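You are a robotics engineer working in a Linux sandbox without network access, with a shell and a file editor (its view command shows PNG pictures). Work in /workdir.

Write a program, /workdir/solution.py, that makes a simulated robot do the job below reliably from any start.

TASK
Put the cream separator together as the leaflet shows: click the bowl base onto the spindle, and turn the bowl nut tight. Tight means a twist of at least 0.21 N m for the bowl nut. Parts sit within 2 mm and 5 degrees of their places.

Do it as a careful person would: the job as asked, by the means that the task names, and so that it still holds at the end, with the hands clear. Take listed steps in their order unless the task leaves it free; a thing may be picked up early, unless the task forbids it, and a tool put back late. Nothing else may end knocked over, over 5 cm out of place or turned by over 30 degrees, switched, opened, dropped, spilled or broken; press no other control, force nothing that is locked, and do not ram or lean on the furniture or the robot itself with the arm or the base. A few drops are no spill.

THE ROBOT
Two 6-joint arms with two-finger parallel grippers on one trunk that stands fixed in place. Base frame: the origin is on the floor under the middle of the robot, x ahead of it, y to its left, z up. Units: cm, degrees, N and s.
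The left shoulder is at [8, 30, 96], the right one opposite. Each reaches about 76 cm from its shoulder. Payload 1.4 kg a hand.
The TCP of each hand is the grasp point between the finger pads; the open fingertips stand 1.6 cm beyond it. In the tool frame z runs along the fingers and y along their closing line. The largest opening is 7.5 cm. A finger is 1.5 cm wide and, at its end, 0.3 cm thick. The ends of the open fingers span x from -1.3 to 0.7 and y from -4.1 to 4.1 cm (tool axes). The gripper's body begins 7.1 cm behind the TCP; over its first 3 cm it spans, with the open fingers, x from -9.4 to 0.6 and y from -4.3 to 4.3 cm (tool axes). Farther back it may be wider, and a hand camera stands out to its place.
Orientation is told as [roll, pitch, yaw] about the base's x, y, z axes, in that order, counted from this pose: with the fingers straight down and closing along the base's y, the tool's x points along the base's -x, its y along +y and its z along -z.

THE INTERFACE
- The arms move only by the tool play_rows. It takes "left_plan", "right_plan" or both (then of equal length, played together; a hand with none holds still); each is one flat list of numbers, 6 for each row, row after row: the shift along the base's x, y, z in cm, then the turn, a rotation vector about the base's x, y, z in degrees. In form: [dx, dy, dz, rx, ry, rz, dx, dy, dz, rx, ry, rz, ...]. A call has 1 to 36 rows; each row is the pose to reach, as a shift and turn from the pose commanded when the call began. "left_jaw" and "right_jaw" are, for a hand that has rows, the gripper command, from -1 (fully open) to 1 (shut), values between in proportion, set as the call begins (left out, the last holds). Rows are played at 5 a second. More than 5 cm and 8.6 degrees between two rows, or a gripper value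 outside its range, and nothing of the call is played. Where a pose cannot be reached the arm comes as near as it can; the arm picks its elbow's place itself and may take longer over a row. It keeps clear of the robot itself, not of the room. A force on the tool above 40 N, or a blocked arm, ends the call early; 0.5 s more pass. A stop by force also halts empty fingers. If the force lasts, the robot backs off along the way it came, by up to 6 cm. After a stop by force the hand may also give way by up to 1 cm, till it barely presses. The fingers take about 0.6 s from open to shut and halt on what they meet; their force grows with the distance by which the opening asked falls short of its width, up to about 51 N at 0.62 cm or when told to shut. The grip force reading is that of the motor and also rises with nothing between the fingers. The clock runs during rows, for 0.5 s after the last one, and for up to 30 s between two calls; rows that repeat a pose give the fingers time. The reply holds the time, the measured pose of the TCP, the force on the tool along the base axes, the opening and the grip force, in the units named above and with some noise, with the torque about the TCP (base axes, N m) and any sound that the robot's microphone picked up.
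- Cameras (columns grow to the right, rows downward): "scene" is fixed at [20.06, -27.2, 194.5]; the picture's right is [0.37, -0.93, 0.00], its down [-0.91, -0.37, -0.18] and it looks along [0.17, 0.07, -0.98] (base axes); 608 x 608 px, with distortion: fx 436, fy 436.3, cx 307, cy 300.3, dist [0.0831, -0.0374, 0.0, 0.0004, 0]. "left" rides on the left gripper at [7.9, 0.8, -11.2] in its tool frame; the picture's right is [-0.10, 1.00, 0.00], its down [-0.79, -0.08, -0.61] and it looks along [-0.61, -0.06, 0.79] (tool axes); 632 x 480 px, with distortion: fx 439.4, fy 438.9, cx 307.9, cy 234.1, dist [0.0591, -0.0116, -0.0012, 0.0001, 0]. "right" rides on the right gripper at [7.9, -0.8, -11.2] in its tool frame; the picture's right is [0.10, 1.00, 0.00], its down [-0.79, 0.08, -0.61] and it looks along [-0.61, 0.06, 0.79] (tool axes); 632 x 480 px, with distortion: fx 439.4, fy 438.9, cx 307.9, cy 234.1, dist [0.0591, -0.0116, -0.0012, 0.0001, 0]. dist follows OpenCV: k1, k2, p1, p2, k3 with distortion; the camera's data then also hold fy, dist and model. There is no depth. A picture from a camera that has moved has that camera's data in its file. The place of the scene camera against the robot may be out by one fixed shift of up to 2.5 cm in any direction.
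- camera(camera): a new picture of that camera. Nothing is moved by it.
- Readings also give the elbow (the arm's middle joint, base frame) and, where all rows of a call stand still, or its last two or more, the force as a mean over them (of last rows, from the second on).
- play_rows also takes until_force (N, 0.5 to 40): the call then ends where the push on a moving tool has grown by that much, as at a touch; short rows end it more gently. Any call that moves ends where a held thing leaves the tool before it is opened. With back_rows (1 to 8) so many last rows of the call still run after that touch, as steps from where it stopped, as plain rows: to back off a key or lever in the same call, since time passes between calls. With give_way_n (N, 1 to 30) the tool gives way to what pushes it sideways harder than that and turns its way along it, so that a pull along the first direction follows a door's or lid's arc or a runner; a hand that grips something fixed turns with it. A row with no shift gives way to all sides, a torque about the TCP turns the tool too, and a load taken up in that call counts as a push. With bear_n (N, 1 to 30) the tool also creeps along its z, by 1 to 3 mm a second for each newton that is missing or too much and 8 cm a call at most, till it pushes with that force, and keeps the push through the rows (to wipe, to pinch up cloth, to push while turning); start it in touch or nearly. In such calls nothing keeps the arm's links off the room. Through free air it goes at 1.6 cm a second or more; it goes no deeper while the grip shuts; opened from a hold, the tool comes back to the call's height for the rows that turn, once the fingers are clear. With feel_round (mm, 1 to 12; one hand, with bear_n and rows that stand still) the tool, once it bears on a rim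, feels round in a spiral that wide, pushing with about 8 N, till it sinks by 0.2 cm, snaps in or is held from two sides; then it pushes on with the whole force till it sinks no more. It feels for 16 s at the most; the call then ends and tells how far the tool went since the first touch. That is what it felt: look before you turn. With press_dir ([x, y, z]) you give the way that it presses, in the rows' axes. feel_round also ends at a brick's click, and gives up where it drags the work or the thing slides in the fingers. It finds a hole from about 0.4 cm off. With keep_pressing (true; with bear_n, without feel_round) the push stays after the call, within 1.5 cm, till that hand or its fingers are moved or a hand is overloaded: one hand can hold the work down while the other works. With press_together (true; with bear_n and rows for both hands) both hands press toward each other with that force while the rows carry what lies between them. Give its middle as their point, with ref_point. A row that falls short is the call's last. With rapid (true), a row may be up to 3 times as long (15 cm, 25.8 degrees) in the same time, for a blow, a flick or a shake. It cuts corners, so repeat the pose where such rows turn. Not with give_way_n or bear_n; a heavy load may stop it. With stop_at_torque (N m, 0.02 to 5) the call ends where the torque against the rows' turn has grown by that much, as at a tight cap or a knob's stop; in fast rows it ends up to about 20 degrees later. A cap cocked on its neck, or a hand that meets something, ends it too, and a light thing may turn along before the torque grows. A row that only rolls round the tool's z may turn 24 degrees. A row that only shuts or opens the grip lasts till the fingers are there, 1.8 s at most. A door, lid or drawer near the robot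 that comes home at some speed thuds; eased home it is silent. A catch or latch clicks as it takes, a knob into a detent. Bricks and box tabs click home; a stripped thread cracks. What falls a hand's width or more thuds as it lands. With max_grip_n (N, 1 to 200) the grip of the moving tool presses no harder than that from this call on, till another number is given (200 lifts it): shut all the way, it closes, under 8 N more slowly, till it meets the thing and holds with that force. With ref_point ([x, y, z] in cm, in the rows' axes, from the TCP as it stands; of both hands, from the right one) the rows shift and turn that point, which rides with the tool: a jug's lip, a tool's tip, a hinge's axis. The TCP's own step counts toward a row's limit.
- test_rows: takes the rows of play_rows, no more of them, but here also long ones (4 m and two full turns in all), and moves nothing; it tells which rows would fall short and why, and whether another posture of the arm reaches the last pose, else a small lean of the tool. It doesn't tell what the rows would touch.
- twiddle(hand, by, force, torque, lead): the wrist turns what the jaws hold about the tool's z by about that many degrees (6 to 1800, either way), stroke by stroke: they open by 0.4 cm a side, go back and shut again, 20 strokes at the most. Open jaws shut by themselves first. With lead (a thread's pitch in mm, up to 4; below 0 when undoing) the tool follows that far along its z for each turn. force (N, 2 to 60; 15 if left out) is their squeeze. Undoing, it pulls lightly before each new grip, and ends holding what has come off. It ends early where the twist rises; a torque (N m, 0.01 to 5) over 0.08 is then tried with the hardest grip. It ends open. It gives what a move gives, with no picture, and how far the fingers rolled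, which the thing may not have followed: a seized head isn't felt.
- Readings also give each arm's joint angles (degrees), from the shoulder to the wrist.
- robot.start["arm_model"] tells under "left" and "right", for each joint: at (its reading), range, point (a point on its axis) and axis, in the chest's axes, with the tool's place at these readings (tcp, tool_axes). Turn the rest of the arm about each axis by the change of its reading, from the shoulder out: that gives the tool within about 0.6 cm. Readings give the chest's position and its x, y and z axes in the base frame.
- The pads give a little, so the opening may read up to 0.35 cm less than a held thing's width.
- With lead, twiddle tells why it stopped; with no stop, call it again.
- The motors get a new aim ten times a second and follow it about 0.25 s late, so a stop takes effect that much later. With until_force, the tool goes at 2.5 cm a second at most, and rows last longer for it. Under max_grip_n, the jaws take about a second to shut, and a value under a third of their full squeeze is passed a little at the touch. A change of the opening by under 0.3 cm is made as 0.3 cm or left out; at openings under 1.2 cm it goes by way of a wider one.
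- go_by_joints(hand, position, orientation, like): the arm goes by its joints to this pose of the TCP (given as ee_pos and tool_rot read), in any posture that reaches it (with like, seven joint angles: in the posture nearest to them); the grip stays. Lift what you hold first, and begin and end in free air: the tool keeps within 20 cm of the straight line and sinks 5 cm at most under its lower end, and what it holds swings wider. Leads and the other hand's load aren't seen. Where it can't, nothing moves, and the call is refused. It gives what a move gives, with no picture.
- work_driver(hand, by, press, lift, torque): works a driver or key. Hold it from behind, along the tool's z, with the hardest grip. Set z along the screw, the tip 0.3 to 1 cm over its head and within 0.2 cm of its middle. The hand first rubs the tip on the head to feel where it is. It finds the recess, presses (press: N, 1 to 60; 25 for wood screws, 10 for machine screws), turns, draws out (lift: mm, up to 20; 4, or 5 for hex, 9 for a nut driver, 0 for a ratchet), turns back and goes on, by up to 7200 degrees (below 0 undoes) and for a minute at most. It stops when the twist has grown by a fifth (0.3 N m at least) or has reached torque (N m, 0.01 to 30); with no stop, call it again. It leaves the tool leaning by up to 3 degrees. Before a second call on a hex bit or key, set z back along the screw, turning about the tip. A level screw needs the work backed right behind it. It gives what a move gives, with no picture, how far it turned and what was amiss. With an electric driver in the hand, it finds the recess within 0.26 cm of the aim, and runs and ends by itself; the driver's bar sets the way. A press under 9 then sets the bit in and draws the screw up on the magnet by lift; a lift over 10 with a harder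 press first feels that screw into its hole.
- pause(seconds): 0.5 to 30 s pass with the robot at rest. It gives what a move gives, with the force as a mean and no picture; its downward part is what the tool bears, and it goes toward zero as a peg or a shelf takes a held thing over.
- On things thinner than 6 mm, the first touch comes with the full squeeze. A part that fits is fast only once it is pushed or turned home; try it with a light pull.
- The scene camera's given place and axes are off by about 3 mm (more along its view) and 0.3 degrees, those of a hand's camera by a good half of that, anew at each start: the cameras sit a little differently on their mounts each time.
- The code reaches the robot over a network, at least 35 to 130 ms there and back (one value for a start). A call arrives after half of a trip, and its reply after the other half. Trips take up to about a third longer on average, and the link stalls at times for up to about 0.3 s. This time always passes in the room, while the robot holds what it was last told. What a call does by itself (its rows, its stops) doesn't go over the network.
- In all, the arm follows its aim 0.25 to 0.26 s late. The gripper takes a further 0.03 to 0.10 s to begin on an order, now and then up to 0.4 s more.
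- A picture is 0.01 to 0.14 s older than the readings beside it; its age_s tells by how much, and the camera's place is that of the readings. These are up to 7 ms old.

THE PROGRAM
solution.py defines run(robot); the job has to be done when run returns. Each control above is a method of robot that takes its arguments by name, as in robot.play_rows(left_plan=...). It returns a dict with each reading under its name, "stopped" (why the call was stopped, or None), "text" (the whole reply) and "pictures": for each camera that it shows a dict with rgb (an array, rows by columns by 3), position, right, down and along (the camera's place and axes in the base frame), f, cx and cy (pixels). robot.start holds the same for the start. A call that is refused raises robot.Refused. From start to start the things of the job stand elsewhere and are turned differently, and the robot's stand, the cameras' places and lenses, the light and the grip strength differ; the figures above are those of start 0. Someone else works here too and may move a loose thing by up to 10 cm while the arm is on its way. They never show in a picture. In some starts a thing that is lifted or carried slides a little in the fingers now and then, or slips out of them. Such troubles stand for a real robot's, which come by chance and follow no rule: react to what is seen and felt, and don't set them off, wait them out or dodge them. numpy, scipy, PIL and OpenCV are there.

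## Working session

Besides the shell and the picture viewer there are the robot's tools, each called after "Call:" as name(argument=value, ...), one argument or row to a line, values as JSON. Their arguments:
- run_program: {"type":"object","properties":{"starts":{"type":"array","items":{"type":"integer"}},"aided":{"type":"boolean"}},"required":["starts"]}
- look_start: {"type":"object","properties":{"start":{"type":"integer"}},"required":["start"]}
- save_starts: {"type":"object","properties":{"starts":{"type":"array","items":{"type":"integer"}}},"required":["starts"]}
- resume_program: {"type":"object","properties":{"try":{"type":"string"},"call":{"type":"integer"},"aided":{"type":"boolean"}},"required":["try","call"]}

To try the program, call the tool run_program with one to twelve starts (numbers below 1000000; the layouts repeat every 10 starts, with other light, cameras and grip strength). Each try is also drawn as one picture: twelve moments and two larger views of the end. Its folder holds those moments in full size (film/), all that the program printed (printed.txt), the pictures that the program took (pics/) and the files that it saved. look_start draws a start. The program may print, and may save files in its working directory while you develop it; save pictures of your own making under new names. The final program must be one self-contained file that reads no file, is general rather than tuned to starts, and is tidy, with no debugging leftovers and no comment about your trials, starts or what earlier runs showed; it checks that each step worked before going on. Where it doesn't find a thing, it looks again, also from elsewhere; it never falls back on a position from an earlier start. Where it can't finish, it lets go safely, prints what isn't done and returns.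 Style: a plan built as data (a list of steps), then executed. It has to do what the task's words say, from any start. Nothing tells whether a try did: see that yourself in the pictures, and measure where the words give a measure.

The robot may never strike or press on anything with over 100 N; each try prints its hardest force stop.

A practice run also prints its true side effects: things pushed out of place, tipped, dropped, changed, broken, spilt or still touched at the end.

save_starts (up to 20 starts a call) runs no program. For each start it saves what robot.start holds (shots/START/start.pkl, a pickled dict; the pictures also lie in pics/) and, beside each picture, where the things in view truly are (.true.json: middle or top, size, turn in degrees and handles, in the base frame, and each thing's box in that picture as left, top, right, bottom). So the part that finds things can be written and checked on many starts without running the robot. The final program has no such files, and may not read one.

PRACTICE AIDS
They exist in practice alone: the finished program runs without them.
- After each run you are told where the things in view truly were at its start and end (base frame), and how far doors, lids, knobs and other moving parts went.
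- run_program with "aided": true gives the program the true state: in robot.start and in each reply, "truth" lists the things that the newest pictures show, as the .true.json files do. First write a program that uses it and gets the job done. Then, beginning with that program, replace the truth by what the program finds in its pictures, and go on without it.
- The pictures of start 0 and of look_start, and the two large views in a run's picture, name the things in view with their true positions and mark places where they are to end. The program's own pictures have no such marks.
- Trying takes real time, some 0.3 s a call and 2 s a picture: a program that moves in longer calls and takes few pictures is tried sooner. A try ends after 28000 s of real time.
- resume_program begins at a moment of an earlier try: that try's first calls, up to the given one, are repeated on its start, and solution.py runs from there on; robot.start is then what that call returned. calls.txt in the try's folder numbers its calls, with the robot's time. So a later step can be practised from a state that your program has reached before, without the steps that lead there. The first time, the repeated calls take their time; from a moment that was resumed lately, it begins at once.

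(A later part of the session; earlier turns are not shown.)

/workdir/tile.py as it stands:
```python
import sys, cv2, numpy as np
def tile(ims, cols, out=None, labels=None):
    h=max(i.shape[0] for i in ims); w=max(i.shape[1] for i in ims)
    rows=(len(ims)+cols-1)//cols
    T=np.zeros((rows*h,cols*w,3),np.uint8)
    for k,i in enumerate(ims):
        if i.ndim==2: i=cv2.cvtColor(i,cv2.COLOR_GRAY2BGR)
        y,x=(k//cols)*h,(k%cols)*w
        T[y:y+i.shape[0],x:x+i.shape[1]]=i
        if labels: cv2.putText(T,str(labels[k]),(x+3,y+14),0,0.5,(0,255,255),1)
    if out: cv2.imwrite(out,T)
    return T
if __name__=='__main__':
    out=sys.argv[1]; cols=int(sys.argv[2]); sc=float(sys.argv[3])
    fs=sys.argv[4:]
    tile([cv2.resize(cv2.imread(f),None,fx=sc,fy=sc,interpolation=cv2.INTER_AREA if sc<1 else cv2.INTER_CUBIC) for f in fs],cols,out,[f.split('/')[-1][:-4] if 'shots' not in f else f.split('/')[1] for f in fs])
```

```bash
cd /workdir; cat src/c_picture.py
```

```text
# ---------------------------------------------------------------- pictures

# Each colour as log(red / green), log(blue / green) and log(brightness / the table's), then their spreads.
COLOURS = {
    "table": (-.17, -.035, -.1, .05, .05, .45),
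    "steel": (.01, -.01, .3, .07, .07, .6),
    "white": (.01, -.03, .8, .05, .05, .3),
    "black": (.02, -.02, -.7, .10, .10, .3),
    "red": (.85, -.13, -.1, .26, .10, .5),
    "brass": (.25, -.85, -.1, .15, .32, .6),
    "wood": (.23, -.27, .3, .07, .08, .4),
    "blue": (-.35, .4, 0, .17, .12, .5),
}
WAYS = 8
SURE = 0.3


def slopes_of(rgb, blur):
    soft = 8 * np.sqrt(cv2.GaussianBlur(rgb.astype(np.float32), (0, 0), blur) + 6)
    return [cv2.Sobel(soft, cv2.CV_32F, dx, 1 - dx, scale=1 / 8) for dx in (1, 0)]


class Picture:
    """A picture with its lens, its camera's pose and the pixels that the robot does not cover."""

    def __init__(self, shot):
        self.rgb = shot["rgb"]
        self.size = np.array(self.rgb.shape[1::-1])
        self.focal = np.array([shot["f"], shot.get("fy", shot["f"])])
        self.centre = np.array([shot["cx"], shot["cy"]])
        self.lens = np.array(shot.get("dist", np.zeros(5)), float)
        self.pose = frame(squared_up([shot["right"], shot["down"], shot["along"]]), shot["position"])
        self.free = np.ones(self.rgb.shape[:2], np.uint8)
        self.slopes = slopes_of(self.rgb, 0.7)
        self.layers = {}

    @property
    def eye(self):
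        return self.pose[:3, 3]

    def depth(self, points):
        return (points - self.eye) @ self.pose[:3, 2]

    def scale(self, point):
        """Pixels to the centimetre at a point."""
        return self.focal[0] / max(length(point - self.eye), 5)

    def project(self, points):
        local = within(self.pose, points)
        x, y = (np.clip(local[..., i] / np.maximum(local[..., 2], 1e-3), -1.4, 1.4) for i in (0, 1))
        k1, k2, p1, p2, k3 = self.lens
        r = x * x + y * y
        grow = 1 + np.minimum(r, 1.5) * k1 + np.minimum(r, 1.5) ** 2 * (k2 + np.minimum(r, 1.5) * k3)
        return self.centre + self.focal * np.stack([x * grow + 2 * p1 * x * y + p2 * (r + 2 * x * x),
                                                    y * grow + p1 * (r + 2 * y * y) + 2 * p2 * x * y], -1)

    def at_height(self, pixels, height):
        """The points of a level plane that the pixels show."""
        matrix = np.array([[self.focal[0], 0, self.centre[0]], [0, self.focal[1], self.centre[1]], [0, 0, 1]])
        flat = cv2.undistortPoints(np.array(pixels, float).reshape(-1, 1, 2), matrix, self.lens).reshape(-1, 2)
        rays = np.c_[flat, np.ones(len(flat))] @ self.pose[:3, :3].T
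        return self.eye + rays * ((height - self.eye[2]) / np.minimum(rays[:, 2:], -1e-3))

    def cover(self, points, margin):
        """Marks what lies behind the hull of the points as unseen."""
        hull = cv2.convexHull(np.round(self.project(points)).astype(np.int32))
        cv2.fillConvexPoly(self.free, hull, 0)
        cv2.polylines(self.free, [hull], True, 0, 2 * margin)

    def shows(self, pixels):
        cell = np.round(pixels).astype(int)
        kept = np.clip(cell, 3, self.size - 4)
        return (cell == kept).all(-1) & (self.free[kept[..., 1], kept[..., 0]] > 0)

    def across(self, points, tangents):
        """Where edge points show, and the directions across the edges there."""
        pixels = self.project(points)
        along = self.project(points + 0.01 * tangents) - pixels
        return pixels, along[:, ::-1] * [1, -1] / (length(along)[:, None] + 1e-12)

    def nearest_edges(self, pixels, normals, reach):
        """How far along each normal a clear edge lies, and how clear it is."""
        steps = np.arange(-reach - 0.5, reach + 0.6, 0.5)
        line = pixels[:, None] + steps[:, None] * normals[:, None]
        total = 0
        for aside in (-1.5, 0, 1.5):
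            spots = (line + aside * (normals[:, ::-1] * [-1, 1])[:, None]).astype(np.float32)
            for slope, share in zip(self.slopes, normals.T):
                total = total + cv2.remap(slope, spots, None, cv2.INTER_LINEAR) * share[:, None, None]
        strength = np.sqrt((total ** 2).mean(2)) / 3 * self.shows(line)
        before, here, after = strength[:, :-2], strength[:, 1:-1], strength[:, 2:]
        merit = (here >= before) & (here > after) & (before > 0) & (after > 0)
        merit = merit * np.minimum(here, 6 + 0.15 * here) * np.exp(-(steps[1:-1] / reach) ** 2)
        best = np.arange(len(pixels)), merit.argmax(1)
        bend = np.minimum(before[best] - 2 * here[best] + after[best], -1e-6)
        fine = np.clip(0.25 * (before[best] - after[best]) / bend, -0.3, 0.3)
        return steps[1:-1][best[1]] + fine, here[best] * (merit[best] > 0)

    def outline(self, shape, pose, others):
        """The points of a shape's outline, in its own frame, that this picture should show."""
        local = shape.outline(within(pose, self.eye), 4 / self.scale(pose[:3, 3]))
        points, _, out = np.moveaxis(placed(local, pose), 1, 0)
        seen = self.shows(self.project(points)) & (self.depth(points) > 4)
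        seen[seen] = in_sight((points + 0.04 * out)[seen], self.eye, others)
        return local[seen]

    def pull(self, outline, reach, pivot):
        """Matches outline points to the picture's edges.

        Returns the normal equations for a shift and turn of the points about the pivot, and the
        share of them that lie on an edge.
        """
        points, slack = outline[:, 0], max(1.0, self.scale(outline[:, 0].mean(0)) / 22)
        reach *= slack
        pixels, normals = self.across(points, outline[:, 1])
        miss, strength = self.nearest_edges(pixels, normals, reach)
        rates = np.stack([((self.project(points + 0.01 * e) - pixels) * normals).sum(1) * 100 for e in np.eye(3)], 1)
        rates = np.c_[rates, np.radians(np.cross(points - pivot, rates))]
        weight = np.clip((strength - 0.8) / 3, 0, 1) / (1 + (miss / (0.3 * reach)) ** 2) ** 2
        weight *= 0.4 / (1 + weight.sum() / 60) / slack ** 2
        on_edge = (np.abs(miss) < slack) & (strength > 1.2)
        return rates.T @ (rates * weight[:, None]), rates.T @ (weight * miss), on_edge.mean()

    def measure(self, shape, guess, others, pivot, spread):
        """Fits a shape's pose to the picture, from a guess with a covariance of shift and turn about the pivot.

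        Returns the pose and the share of its outline that lies on edges.
        """
        joint = frame(np.eye(3), pivot)
        hung, firmness = np.linalg.inv(joint) @ guess, np.linalg.inv(spread)
        middle = carry(guess, UP * shape.height / 2)
        shifts, scores = self.match([(shape, guess)], 3 * math.sqrt(spread.diagonal()[:3].max()) * self.scale(middle), others)
        slid = self.pose[:3, :2] @ shifts[scores.argmax()] * self.depth(middle) / self.focal[0]
        fits = []
        for shift, reaches in ((np.zeros(3), (5, 4, 3, 2, 2)), (slid, (9, 7, 5, 4, 3, 2, 2))):
            moved, share = nudged(joint, np.append(shift, np.zeros(3))), 0
            for reach in reaches:
                outline = placed(self.outline(shape, moved @ hung, others), moved @ hung)
                if len(outline) < 12:
                    share = 0
                    break
                info, draw, share = self.pull(outline, reach, moved[:3, 3])
                moved = nudged(moved, np.linalg.solve(info + firmness, draw - firmness @ step_between(joint, moved)))
            fits.append((moved @ hung, share))
        return max(fits, key=lambda fit: fit[1])

    def best_fit(self, shape, guesses, others, pivot, spread, enough):
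        """Measures a shape from the first guess and, unless that share is enough, from the others too."""
        fits = [self.measure(shape, guesses[0], others, pivot, spread)]
        if fits[0][1] < enough:
            fits += [self.measure(shape, guess, others, pivot, spread) for guess in guesses[1:]]
        return max(fits, key=lambda fit: fit[1] + 0.04 * (fit is fits[0]))

    def tones(self, rgb):
        """Log colour ratios and brightness, balanced by the table's green."""
        def logs(values):
            r, g, b = np.moveaxis(np.log(values.astype(np.float32) + 4), -1, 0)
            return np.stack([r - g, b - g, np.maximum(r, g) / 2 + g / 2], -1)

        sample = cv2.blur(self.rgb, (5, 5))[::4, ::4][self.free[::4, ::4] > 0]
        sample = logs(sample[sample[:, 1] > 25])
        sample = sample[sample[:, 1] < 0.12]
        green = sample[sample[:, 0] < np.percentile(sample[:, 0], 8) + 0.06]
        return logs(rgb) - (np.median(green, 0) - [*COLOURS["table"][:2], 0]).astype(np.float32)

    def layer(self, shrink):
        """Maps of a shrunken picture: edge evidence by direction, the odds of each colour, what is seen."""
        if shrink not in self.layers:
            def small(image):
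                how = cv2.INTER_AREA if shrink >= 1 else cv2.INTER_CUBIC
                return np.maximum(cv2.resize(image, None, fx=1 / shrink, fy=1 / shrink, interpolation=how), 0)

            rgb = small(self.rgb.astype(np.float32))
            gx, gy = slopes_of(rgb, 0.6)
            edges = [np.tanh(np.sqrt(((gx * math.cos(a) + gy * math.sin(a)) ** 2).mean(2)) / 4)
                     for a in np.arange(WAYS) * math.pi / WAYS]
            edges = [cv2.GaussianBlur(edges[i] - edges[i - WAYS // 2], (0, 0), 0.5) for i in range(WAYS)]
            tones = self.tones(cv2.GaussianBlur(rgb, (0, 0), 0.6))
            odds = np.array([np.exp(-0.5 * (((tones - c[:3]) / c[3:]) ** 2).sum(-1)) for c in COLOURS.values()])
            odds = np.minimum(2 * odds / (odds.sum(0) + 0.02), 1)
            seen = small(self.free.astype(np.float32)) > 0.9
            self.layers[shrink] = np.concatenate([edges, odds, [seen]]).astype(np.float32) * seen
        return self.layers[shrink]

    def match(self, members, radius, others=()):
        """Slides the look of some shapes, given with their poses, over the picture by up to a radius in pixels.

        Returns the shifts and a score of up to 1 for each.
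        """
        place = members[0][1][:3, 3]
        shrink = self.shrink_at(place)
        maps = self.layer(shrink)
        span = math.ceil(radius / shrink)
        shifts = np.stack(np.meshgrid(*[np.arange(-span, span + 1)] * 2), -1).reshape(-1, 2)

        def share(pixels, planes):
            cells = np.round((pixels + 0.5) / shrink - 0.5).astype(int)
            total, seen = np.zeros((2, 2 * span + 1, 2 * span + 1), np.float32)
            for (x, y), plane in zip(cells - span, planes):
                x0, y0 = max(x, 0), max(y, 0)
                x1, y1 = min(x + 2 * span + 1, maps.shape[2]), min(y + 2 * span + 1, maps.shape[1])
                if x0 < x1 and y0 < y1:
                    total[y0 - y:y1 - y, x0 - x:x1 - x] += maps[plane, y0:y1, x0:x1]
                    seen[y0 - y:y1 - y, x0 - x:x1 - x] += maps[-1, y0:y1, x0:x1]
            return (total / np.maximum(seen, 0.5 * len(cells) + 8)).ravel()

        edges, skin, planes, about = look_of(members, others, self.eye, 2.5 * shrink / self.scale(place))
        edge = share(self.project(edges[:, 0]), self.ways(edges))
        own = plane_of(members[0][0].colour)
        colour = share(self.project(skin), planes) - 0.5 * share(self.project(about), [own] * len(about))
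        return shifts * shrink, np.sqrt(np.maximum(edge, 0) * np.maximum(colour, 0))

    def glance(self, points, planes, shrink):
        """The values of a layer's maps where the points show."""
        maps = self.layer(shrink)
        cells = np.round((self.project(points) + 0.5) / shrink - 0.5).astype(int)
        kept = np.clip(cells, 0, np.array(maps.shape[:0:-1]) - 1)
        return maps[planes, kept[..., 1], kept[..., 0]] * (cells == kept).all(-1)

    def shrink_at(self, place):
        return 2.0 ** round(math.log2(max(self.scale(place), 4) / 8))

    def ways(self, outline):
        """The maps that hold the edges of an outline."""
        normals = self.across(outline[:, 0], outline[:, 1])[1]
        return np.round(np.arctan2(normals[:, 1], normals[:, 0]) / math.pi * WAYS).astype(int) % WAYS


def plane_of(colour):
    return WAYS + list(COLOURS).index(colour)


def placed(outline, pose):
    outline = outline @ pose[:3, :3].T
    outline[:, 0] += pose[:3, 3]
    return outline


def in_sight(points, eye, bodies):
    """Which points none of the bodies, each a shape and its pose, hides from the eye."""
    seen = np.ones(len(points), bool)
    for shape, pose in bodies:
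        seen[seen] = ~shape.hides(within(pose, points[seen]), within(pose, eye))
    return seen


def look_of(members, others, eye, gap):
    """The outline of a group of shapes, points on its skin with their colours' maps, and points beside it."""
    def unhidden(points):
        return in_sight(points, eye, [*members, *others])

    edges, skin, planes = [], [], []
    for shape, pose in members:
        outline = placed(shape.outline(within(pose, eye), gap, blocks=False), pose)
        edges.append(outline[unhidden(outline[:, 0] + 0.04 * outline[:, 2])])
        points, normals = np.moveaxis(shape.surface(max(shape.radius / 8, 0.3)) @ pose[:3, :3].T, 1, 0)
        points = points + pose[:3, 3] + 0.04 * normals
        facing = (normals * (eye - points)).sum(1) / length(eye - points)
        points = points[(facing > np.arange(len(points)) * 0.618 % 1) & unhidden(points)]
        skin.append(points)
        planes += [plane_of(shape.colour)] * len(points)
    shape, pose = members[0]
    angles = np.linspace(0, 2 * math.pi, 24, False)
    hole = shape.corners[:, 0].min() - 0.7
    rings = [(shape.radius + 0.8, 0), (shape.radius + 0.8, shape.height / 2)] + [(hole, 0)] * int(hole > 1)
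    about = carry(pose, np.concatenate([turned(ring, angles) for ring in rings]))
    return np.concatenate(edges), np.concatenate(skin), planes, about[unhidden(about)]


def group_at(kind, place):
    """The shapes seen where a part waits: itself and its stand, if that is round."""
    members = [(SHAPES[kind], upright(place))]
    stand, height = STANDS.get(kind, (None, 0))
    if stand and SHAPES[stand].radius and abs(place[2] - TABLE - height) < 0.5:
        members.append((SHAPES[stand], upright(place - UP * height)))
    return members


def search(picture, kind, height, low, high):
    """Where a kind of part may stand at a height between two corners of the table: (score, place), best first."""
    shape = SHAPES[kind]
    tile = min(length(np.append((np.array(low) + high) / 2, height) - picture.eye) / 8, 12)
    lift = UP * shape.height / 2
    corners = tile / 2 * np.array([[1, 1, 0], [1, -1, 0], [-1, 1, 0], [-1, -1, 0]])
    probes = np.array([[x, y, 0] for x, y in itertools.product(np.arange(-1, 1.01, 0.04), repeat=2)])
    found = []
    for x, y in itertools.product(*(np.arange(a + tile / 2, b + tile / 2, tile) for a, b in zip(low, high))):
        place = np.array([x, y, height])
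        about = place + lift + probes * (tile / 2 + shape.radius)
        tint = picture.glance(about, plane_of(shape.colour), picture.shrink_at(place))
        if picture.depth(place) < 8 or tint.mean() * (tile + 2 * shape.radius) ** 2 < 0.35 * shape.radius ** 2:
            continue
        pixel = picture.project(place + lift)
        radius = min(np.abs(picture.project(place + lift + corners) - pixel).max(), 100)
        shifts, scores = picture.match(group_at(kind, place), radius)
        places = picture.at_height(pixel + shifts, height + lift[2]) - lift
        scores = scores * (np.abs(places - place).max(1) < 0.55 * tile)
        while scores.max() > 0.25:
            best = scores.argmax()
            found.append((float(scores[best]), places[best]))
            scores = scores * (length(places - places[best]) > 2.5)
    kept = []
    for score, place in sorted(found, key=lambda hit: -hit[0]):
        if all(length(place - other) > 2.5 for _, other in kept):
            kept.append((score, place))
    return kept


def open_hits(kind, hits, taken):
    """The good hits at places that no other part, given by its kind and place, takes up."""
    return [(score, place) for score, place in hits if score > SURE and all(
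        length(place[:2] - spot[:2]) > 0.8 * (SHAPES[kind].radius + SHAPES[other].radius) for other, spot in taken)]


def share_out(wanted, hits):
    """Gives each wanted kind its best place, the clearest cases first: a list of kinds and places."""
    wanted, given = list(wanted), []

    def lead(kind):
        scores = [score for score, _ in open_hits(kind, hits[kind], given)] + [SURE] * 9
        return scores[0] - scores[wanted.count(kind)]

    while wanted:
        kind = max(wanted, key=lead)
        wanted.remove(kind)
        given += [(kind, place) for _, place in open_hits(kind, hits[kind], given)[:1]]
    return given


def facing(picture, shape, place):
    """The yaw at which a shape's blocks best fit the picture."""
    def fit(yaw):
        pose, total = upright(place, yaw), 0
        eye = within(pose, picture.eye)
        for block in shape.blocks:
            top = np.array([[x, y, block.z[1] + 0.05] for x in np.linspace(*block.x, 9)[1:-1]
                            for y in np.linspace(*block.y, 7)[1:-1]])
            top = carry(pose, top[~shape.hides(top, eye)])
            total += picture.glance(top, plane_of(block.colour), shrink).sum() / (len(top) + 3)
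        edges = placed(shape.outline(eye, 0.4, section=False), pose)
        return total + picture.glance(edges[:, 0], picture.ways(edges), shrink).sum() / (len(edges) + 3)

    shrink = picture.shrink_at(place)
    return max(np.arange(-180.0, 180, 2), key=fit)
```

```bash
cd /workdir; cat lg.sh late.sh nut.sh; cat crops.py; cat tape.py; ls runs/023_start53; W=200 ./lg.sh 023_start51 205 260
```

```text
#!/bin/bash
# lg.sh run from to : short log
awk -F'|' -v a=${2:-0} -v b=${3:-99999} '$1+0>=a && $1+0<=b' runs/$1*/log.txt | grep -v -E "route 1 |state|plan " | sed -E -e 's/ +/ /g' -e 's/\[ /[/g' -e 's/(^|[^0-9])0\./\1./g' | cut -c1-${W:-150}
# late.sh run fromcall tocall
W=140 ./lg.sh $1 $2 $3 | grep -E "LEG|lowered|p[0-9]+ left |STOP|SHORT|TROUBLE|HEARD|DRAW|shut" | sed -E 's/\|p[0-9]+//; s/ swing.* to \[/ to [/; s/(lowered \[[^]]*\] [-.0-9]*).*/\1/'
W=250 ./lg.sh $1 | grep -E " stroke | nut -?[.0-9]" | sed -E 's/lag.*//; s/^[0-9]+\|p[0-9]+ //' | awk '/^stroke/{printf " | f%d %s", $3,$8; if($5>-45)printf "(sw%d o%s)",$5,$(NF-1)} /^nut/{printf " h%s",$2}'; echo
import sys,cv2,numpy as np
from tape import tape
from tile import tile
# crops.py RUN x0 y0 w h scale cols call... (picture turned upright; coordinates in the upright picture)
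run=sys.argv[1]; x,y,w,h=map(int,sys.argv[2:6]); sc=float(sys.argv[6]); cols=int(sys.argv[7]); calls=list(map(int,sys.argv[8:]))
ims={}
for c,n,kw,r in tape(run):
    if n=='camera' and c in calls:
        im=r['pictures'][kw['camera']]['rgb'][...,::-1]
        if kw['camera']!='scene': im=im[::-1,::-1]
        im=np.clip(255*(im/255.)**0.75,0,255).astype(np.uint8)
        ims[c]=cv2.resize(np.ascontiguousarray(im[y:y+h,x:x+w]),None,fx=sc,fy=sc,interpolation=cv2.INTER_CUBIC)
tile(list(ims.values()),cols,'v/t.jpg',list(ims))
import pickle,glob,sys
def tape(run):
    f=open(glob.glob(f'/workdir/runs/{run}*/tape.pkl')[0],'rb')
    while True:
        try: yield pickle.load(f)
        except EOFError: return
if __name__=='__main__':
    for n,name,kw,r in tape(sys.argv[1]):
        if str(n) in sys.argv[2:]: print(n,name,{k:(len(v)//6 if isinstance(v,list) and 'plan' in k else v) for k,v in kw.items()},r['stopped'],'\n'.join(l for l in r['text'].splitlines() if not l.startswith(('left','chest'))))
calls.txt
dev
film
film.png
log.txt
pics
poses.pkl
printed.txt
solution.py
state
tape.pkl
207|p64 look right jump [-.01 .03 -.1 -.03 .06 . ] dist81 seal73 crea83 tank82 disc85 disc80 base59 disc89 disc89 disc85 unit65 skim58
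207|p64 left [-.01 -.02 . ] .92 [-.04 -.04 -.01 .22 .61 . ]
207|p64 LEG cone disc right 45 0 swing 3.99 3.21 to [58.67 -13.12 86.44]
208|p64 route 3 .12
210|p64 settle [-.38 -.27 -1.33] err [-.17 -.71 -.93 .38 -.01 .14] bias [-.05 -.17 .32 .13 -.04 . ]
211|p64 settle [.2 .21 1.21] err [.09 .73 .76 -.54 .1 -.12] bias [-.19 -.74 -.42 .44 -.05 .12]
212|p64 settle [.06 .07 .08] err [-.01 -.37 .89 -.47 -.08 -.1 ] bias [-.14 -.3 .03 .11 .01 .04]
213|p65 look right jump [.06 -.07 -.08 -.01 .04 -.08] tank14 disc72 disc65
213|p65 aim 0 .21
214|p65 settle [.01 -.03 .17] err [.03 -.05 .57 -.65 .02 -.1 ] bias [-.14 -.3 .03 .11 .01 .04]
215|p65 picture not matched disc30 disc21
215|p66 look right jump [. . . -. -. .] 
215|p66 TROUBLE the cone disc is not where it was
215|p66 FIND cone disc [43.37 26.25 74. ] True
215|p66 route 3 .0
219|p67 look left jump [.17 .34 -.04 .06 . .23] top80 peg40 peg48 peg24 disc64 peg52 peg50
219|p67 spot cone disc [43.48 26.12 76.09] [43.54 26.1 76.1 ] .69
220|p68 look left jump [-. . . -.02 .01 -.01] top85 peg39 disc67 peg77 peg20 disc67 peg51
220|p68 LEG cone disc right 45 0 swing 3.78 3.32 to [58.77 -13.21 86.44]
222|p68 route 3 -5.43
225|p68 settle [-.24 -.27 -1.16] err [-.1 -.62 -.83 .43 -.15 .05] bias [-.14 -.3 .03 .11 .01 .04]
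226|p68 settle [.09 .22 .96] err [-.03 .97 -.3 .3 -.02 -.1 ] bias [-.21 -.8 -.63 .46 -.1 .08]
227|p68 picture not matched tank7 disc24 disc16
227|p69 look right jump [. . . . . -.] 
227|p69 TROUBLE the cone disc is not where it was
227|p69 FIND cone disc [43.54 26.1 74. ] True
227|p69 route 3 .0
231|p70 look left jump [-.02 -.01 .01 . . -.04] top57 peg46 peg53 peg17 disc52 peg50
231|p70 spot cone disc [43.54 26.1 76.1 ] [43.5 26.15 76.1 ] .72
232|p71 look left jump [-. -.02 .01 .01 .01 -.05] top78 peg51 disc66 peg67 peg23 disc61 peg57
232|p71 LEG cone disc right 45 0 swing 3.75 3.32 to [58.77 -13.21 86.44]
234|p71 route 3 -5.45
237|p71 settle [.23 -.14 .35] err [.33 -.07 1. -1. .33 -.14] bias [-.21 -.8 -.63 .46 -.1 .08]
238|p71 nudged cone disc [-.09 -.07 -. . -. . ] .52 .74
238|p72 look right jump [-.05 .09 .06 .01 -.04 .08] tank9 disc85 peg73 disc74
238|p72 aim 0 .28
239|p72 settle [.14 .12 .6 ] err [.05 .46 .12 .03 -.02 -.05] bias [-.21 -.8 -.63 .46 -.1 .08]
240|p72 settle [.09 . .42] err [.11 .49 -.21 .03 .12 -.1 ] bias [-.18 -.43 -.54 .48 -.12 .04]
241|p72 settle [.2 .07 .55] err [.16 -.02 1. -.83 .23 .17] bias [-.11 -.14 -.66 .5 -.05 -.02]
242|p72 settle [-. .15 .43] err [-.06 -.05 .96 -.7 -.02 -.14] bias [-.05 -.15 -.26 .17 .04 .04]
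243|p72 settle [-.11 .02 .19] err [-.14 .02 .51 -.73 -.17 .16] bias [-.07 -.16 .07 -.08 .04 -. ]
244|p73 look right jump [.09 -.03 .05 -. -.01 -.07] tank0 disc62 disc77 peg25
244|p73 aim 1 .06
245|p73 trim [.06 .02 .2 ] err [-.15 .07 .27 -.24 -.2 .14]
247|p73 shut [-.01 -.08 -.24] 4.92 14.9
249|p74 look right jump [-.01 .01 -.03 -. .03 .01] tank0 peg2 peg39 disc60
249|p74 load .8 moved [.02 -. .04 -.17 .74 .17] tilt 1.28 opening 4.92
251|p74 settle [.05 -.07 -.02] err [.03 -.1 .13 -.07 -.15 .05] bias [-.07 -.16 .07 -.08 .04 -. ]
252|p75 look right jump [.01 .07 .08 .05 -.02 .06] dist83 tank77 base88 disc75 skim57
252|p75 load .87 moved [-.02 -. -. .06 -.17 -.06] tilt .25 opening 4.92
252|p75 aim 0 .05
254|p76 look right jump [-.02 .07 .01 -.01 .03 .01] dist82 seal86 crea84 tank67 disc73 disc87 base65 disc83 disc88 disc72 unit54 skim58
254|p76 load .91 moved [-.02 . .03 .15 -.43 -.16] tilt .56 opening 4.92
254|p76 lowered [.06 -.01 .86] .56 [.2, .3, .8]
257|p77 look right jump [.02 -.03 -.1 -.03 .07 -.11] dist56 seal37 crea66 tank80 disc89 disc85 disc69 base80 disc80 disc87 disc83 unit75 skim59
257|p77 left [-.05 -.02 -. ] .9 [-.05 -.03 .01 -.08 -.61 -. ]
257|p77 LEG cone disc left 40 0 swing 4.8 -3.11 to [43.8 1.64 76.1 ]
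258|p77 route 3 .09
```

```bash
cd /workdir; cat tile.py; python3 - <<'E'
import cv2
from tile import tile
ims=[cv2.resize(cv2.imread(f'runs/023_start51/dev/{n:03d}.jpg')[::-1,::-1],None,fx=.6,fy=.6,interpolation=cv2.INTER_AREA) for n in (65,66,69,72)]
tile(ims,2,'v/t.jpg',[65,66,69,72])
E
```

```text
import sys, cv2, numpy as np
def tile(ims, cols, out=None, labels=None):
    h=max(i.shape[0] for i in ims); w=max(i.shape[1] for i in ims)
    rows=(len(ims)+cols-1)//cols
    T=np.zeros((rows*h,cols*w,3),np.uint8)
    for k,i in enumerate(ims):
        if i.ndim==2: i=cv2.cvtColor(i,cv2.COLOR_GRAY2BGR)
        y,x=(k//cols)*h,(k%cols)*w
        T[y:y+i.shape[0],x:x+i.shape[1]]=i
        if labels: cv2.putText(T,str(labels[k]),(x+3,y+14),0,0.5,(0,255,255),1)
    if out: cv2.imwrite(out,T)
    return T
if __name__=='__main__':
    out=sys.argv[1]; cols=int(sys.argv[2]); sc=float(sys.argv[3])
    fs=sys.argv[4:]
    tile([cv2.resize(cv2.imread(f),None,fx=sc,fy=sc,interpolation=cv2.INTER_AREA if sc<1 else cv2.INTER_CUBIC) for f in fs],cols,out,[f.split('/')[-1][:-4] if 'shots' not in f else f.split('/')[1] for f in fs])
```

View /workdir/v/t.jpg

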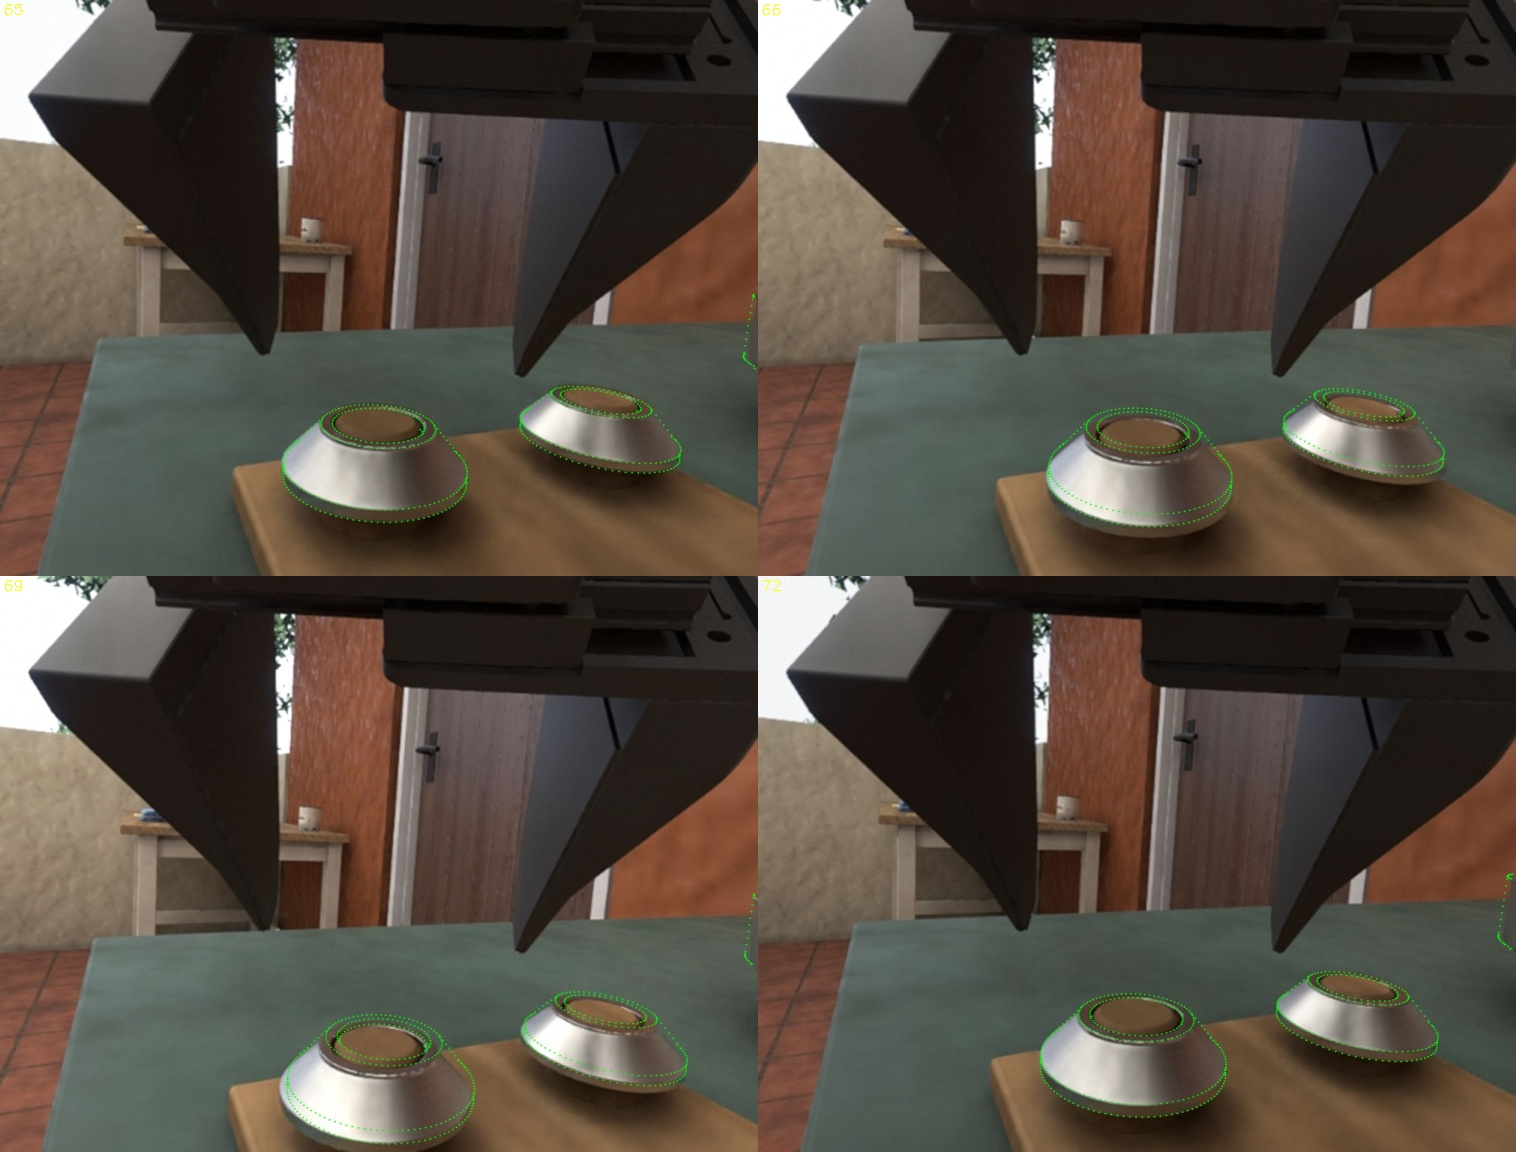

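```bash
cd /workdir; W=170 ./lg.sh 023_start51 258 360 | grep -v -E "settle|trim"
```

```text
258|p77 route 3 .09
262|p78 look left jump [-.01 -.13 .04 -.15 -.17 -.19] tank66 disc89 peg28 skim57
262|p78 aim 0 .34
265|p79 look left jump [.07 .06 -.02 -.01 -.06 -.02] tank66 disc89 peg59 skim58
265|p79 aim 1 .06
268|p79 shut [-.08 -.03 -.16] 4.92 14.2
270|p80 look left jump [-. -.01 -. -.01 . -.02] tank71 peg63 peg49 skim60
270|p80 load .8 moved [-.01 -. .03 -.04 .57 .04] tilt .71 opening 4.92
270|p80 route 2 .0
273|p81 look left jump [-.22 .14 .03 -.02 -.01 -.23] dist36 top95 guar73 seal87 stan90 disc60 peg23 base51 disc42 peg32 peg25 unit76 cham59 skim71
273|p81 load .82 moved [-.01 -. .05 -.14 .3 .13] tilt .37 opening 4.92
273|p81 aim 0 .43
275|p82 look left jump [-.01 .02 .01 -.07 -.02 -.01] dist20 top89 guar79 seal88 stan89 disc64 peg26 base65 disc55 peg25 peg34 unit80 cham60 skim74
275|p82 load .86 moved [-.02 -. .02 -.03 -.19 .04] tilt .11 opening 4.92
275|p82 aim 1 .11
277|p83 look left jump [.06 .04 -.01 -. -.04 .1 ] top90 guar80 seal81 stan89 base65 peg27 peg36 unit78 cham58 skim71
277|p83 load .8 moved [-.04 -. .03 .15 1.56 -.14] tilt .81 opening 4.92
277|p83 lowered [.27 .11 .43] .81 [-1.9, 2.0, 4.7]
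279|p83 LEG cone disc right 40 0 swing .42 3.32 to [58.77 -13.19 86.86]
280|p83 route 2 .0
285|p83 spot cone disc [43.71 1.43 76.1 ] [57.55 -.57 76.1 ] .36
285|p84 look right jump [.13 .02 -.01 -.05 -.03 -.1 ] top76 tank71 peg60 peg56 peg19 peg39 disc5 peg61 peg61 skim63
285|p84 TROUBLE the cone disc is not where it was
285|p84 FIND cone disc [43.71 1.43 74. ] True
285|p84 route 2 .0
287|p85 look right jump [.02 -. .03 .06 .02 -.12] top85 peg11 peg43 peg68 peg64 unit13 skim97
287|p85 spot cone disc [43.7 1.41 76.1 ] [44.76 1.7 74. ] .3
289|p85 FIND cone disc [43.94 1.17 74. ] True
291|p86 look right jump [-.02 .01 -. .01 .02 -.01] top82 peg7 peg57 peg68 peg63 unit17 skim90
291|p86 spot cone disc [43.7 1.41 76.1 ] [44.79 2.1 74. ] .29
291|p86 FIND cone disc [44.04 1.62 74. ] True
293|p87 look right jump [-.02 -.02 -.05 -.05 .15 -.05] top72 peg77 peg17 peg56 peg75 peg59 skim60
293|p87 spot cone disc [43.69 1.41 76.1 ] [44.37 2.3 74. ] .28
293|p87 FIND cone disc [86.59 -.76 74. ] False
293|p87 FIND cone disc [84.28 31.77 74. ] False
293|p87 FIND cone disc [46.91 -75. 74. ] True
293|p87 route 4 -.7
296|p87 picture not matched 
296|p88 look right jump [. . . . . .] 
296|p88 spot cone disc [43.69 1.41 76.1 ] [52.85 -88.2 74. ] .15
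296|p88 FIND cone disc [66.91 -75. 74. ] False
296|p88 FIND cone disc [46.91 -53. 74. ] True
298|p89 look right jump [.07 .1 .1 -.02 -.05 .07] nut90 floa65 cham70
298|p89 spot cone disc [43.68 1.41 76.1 ] False 0
298|p89 FIND cone disc [66.91 -53. 74. ] True
300|p89 nudged milk float [.21 .06 -. -. -. -.01] .16 .78
300|p90 look right jump [-.03 .1 -.04 -.02 .04 .11] stop86 hold83 floa77
300|p90 spot cone disc [43.69 1.41 76.1 ] False 0
300|p90 FIND cone disc [46.91 -31. 74. ] True
300|p90 route 2 -.74
302|p91 look right jump [-.04 -.1 .01 -.02 .04 -.12] guar84 stan98 crea69 unit80 cham79
302|p91 spot cone disc [43.69 1.4 76.1 ] False 0
302|p91 FIND cone disc [66.91 -31. 74. ] True
302|p91 route 2 -.74
304|p92 look right jump [.03 -.03 .09 -.03 -.01 -.09] guar100 stop85 hold82 crea72
304|p92 spot cone disc [43.68 1.4 76.1 ] False 0
304|p92 FIND cone disc [46.91 -9. 74. ] True
304|p92 route 4 -.79
307|p93 look right jump [-.03 .07 .05 .1 .01 .03] top79 unit47
307|p93 spot cone disc [43.68 1.4 76.1 ] False 0
307|p93 FIND cone disc [66.91 -9. 74. ] True
307|p93 route 3 -.4
312|p94 look left jump [-.18 .04 -.08 .07 -.02 .06] dist56 guar92 seal74 hold93 crea60 disc66 disc87 disc48 base70 disc57 disc50 disc61 unit61 cham60 skim61
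312|p94 spot cone disc [43.69 1.38 76.1 ] False 0
312|p94 FIND cone disc [46.91 13. 74. ] True
314|p95 look left jump [.14 -.14 .03 -.17 -.17 -.12] top80 peg25 peg17 peg18 peg56 peg26 peg61 skim93
314|p95 spot cone disc [43.68 1.38 76.1 ] False 0
314|p95 FIND cone disc [66.91 13. 74. ] True
316|p96 look left jump [.03 .05 -.02 -.05 .03 .1 ] tank85 skim61
316|p96 spot cone disc [43.67 1.39 76.1 ] [71.12 8.48 74. ] .23
316|p96 FIND cone disc [46.91 35. 74. ] True
318|p97 look left jump [.04 .1 -.01 .04 -.01 .08] peg47 peg54
318|p97 spot cone disc [43.68 1.37 76.1 ] False 0
318|p97 FIND cone disc [66.91 35. 74. ] True
320|p98 look left jump [. -.01 -.03 -.01 .02 -. ] tank80
320|p98 spot cone disc [43.67 1.37 76.1 ] False 0
320|p98 TROUBLE the cone disc is not to be seen standing on the table
320|p98 FIND cone disc [43.67 1.37 74. ] True
323|p99 look right jump [-. -.04 -.01 .01 .05 -.12] top85 peg12 peg68 peg62 peg54 unit15 skim96
323|p99 spot cone disc [43.67 1.37 76.1 ] [44.73 1.65 74. ] .35
325|p99 FIND cone disc [43.94 1.17 74. ] True
327|p100 look right jump [-.02 -.01 -. . .03 -.02] top85 peg13 peg75 peg61 peg63 unit12 skim87
327|p100 spot cone disc [43.67 1.37 76.1 ] [44.56 1.84 74. ] .26
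327|p100 FIND cone disc [44.04 1.62 74. ] True
329|p100 nudged top disc [.07 .03 . -. -. . ] .53 .78
329|p101 look right jump [-.06 -. -.06 -.07 .09 .06] top78 peg64 peg18 peg72 peg46 peg35 skim39
329|p101 spot cone disc [43.67 1.37 76.1 ] [44.19 1.44 76.1 ] .26
329|p101 FIND cone disc [86.59 -.76 74. ] False
329|p101 FIND cone disc [84.33 31.3 74. ] False
329|p101 FIND cone disc [46.91 -75. 74. ] True
329|p101 route 4 -.68
332|p101 picture not matched 
332|p102 look right jump [. . . . . .] 
332|p102 spot cone disc [43.67 1.37 76.1 ] [40.8 -87.98 74. ] .12
332|p102 FIND cone disc [66.91 -75. 74. ] False
332|p102 FIND cone disc [46.91 -53. 74. ] True
334|p103 look right jump [.01 -.03 .04 -.04 -.04 -.03] nut81 floa50 cham70
334|p103 spot cone disc [43.67 1.37 76.1 ] False 0
334|p103 FIND cone disc [66.91 -53. 74. ] True
336|p104 look right jump [-.08 .05 -.02 .01 -. .06] stop90 hold83 floa74
336|p104 spot cone disc [43.67 1.37 76.1 ] False 0
336|p104 FIND cone disc [46.91 -31. 74. ] True
336|p104 route 2 -.74
338|p105 look right jump [-.02 -.01 .02 .01 .04 -.01] guar80 stan94 crea72 unit81 cham83
338|p105 spot cone disc [43.67 1.37 76.1 ] False 0
338|p105 FIND cone disc [66.91 -31. 74. ] True
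338|p105 route 2 -.72
340|p106 look right jump [.02 -.08 .08 -.03 -.03 -.12] guar100 stop84 hold83 crea67
340|p106 spot cone disc [43.67 1.37 76.1 ] False 0
340|p106 FIND cone disc [46.91 -9. 74. ] True
340|p106 route 4 -.8
343|p107 look right jump [-.02 .05 .02 .03 .01 .04] top82 unit46
343|p107 spot cone disc [43.67 1.37 76.1 ] False 0
343|p107 FIND cone disc [66.91 -9. 74. ] True
343|p107 route 3 -.41
348|p108 look left jump [-.07 -.04 -. .06 -.04 -.04] dist72 guar95 seal77 hold93 crea65 disc75 disc89 disc56 base75 disc50 disc53 disc59 unit61 cham70 skim56
348|p108 spot cone disc [43.67 1.36 76.1 ] False 0
348|p108 FIND cone disc [46.91 13. 74. ] True
350|p109 look left jump [. -.03 .04 .03 -.01 -.04] top78 peg29 peg6 peg25 peg65 peg18 peg67 skim75
350|p109 spot cone disc [43.67 1.36 76.1 ] False 0
350|p109 FIND cone disc [66.91 13. 74. ] True
352|p110 look left jump [.01 . -.01 -.06 .01 .05] tank84 skim60
352|p110 spot cone disc [43.67 1.36 76.1 ] [71.94 8.18 74. ] .17
352|p110 FIND cone disc [46.91 35. 74. ] True
354|p111 look left jump [-. .06 -.03 .02 .02 .05] peg41 peg52
354|p111 spot cone disc [43.67 1.36 76.1 ] False 0
354|p111 FIND cone disc [66.91 35. 74. ] True
356|p112 look left jump [. -.09 -.01 -.01 -. -.09] tank80
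356|p112 spot cone disc [43.67 1.36 76.1 ] False 0
356|p112 TROUBLE the cone disc is not to be seen standing on the table
356|p112 Traceback (most recent call last):
```

```bash
cd /workdir; ls *.py
```

```text
ba0.py
ba1.py
ba2.py
ba3.py
build.py
cfg.py
col.py
crop.py
crops.py
devlib.py
devpre.py
devrun.py
ed.py
err1.py
err2.py
err3.py
fingers.py
geo.py
kin.py
leaf.py
main.py
mock.py
poses.py
prof0.py
prof1.py
solution.py
t_block.py
t_col.py
t_col2.py
t_find.py
t_fing.py
t_hold.py
t_lag.py
t_plan.py
t_study.py
t_w.py
tape.py
tile.py
vis.py
```

```bash
cd /workdir; python3 - <<'E'
import cv2
from tile import tile
ims=[cv2.resize(cv2.imread(f'runs/023_start51/dev/{n:03d}.jpg')[::-1,::-1][300:860,200:1100],None,fx=.7,fy=.7,interpolation=cv2.INTER_AREA) for n in (81,82,83,84)]
tile(ims,2,'v/t.jpg',[81,82,83,84])
E
```

```text
(no output)
```

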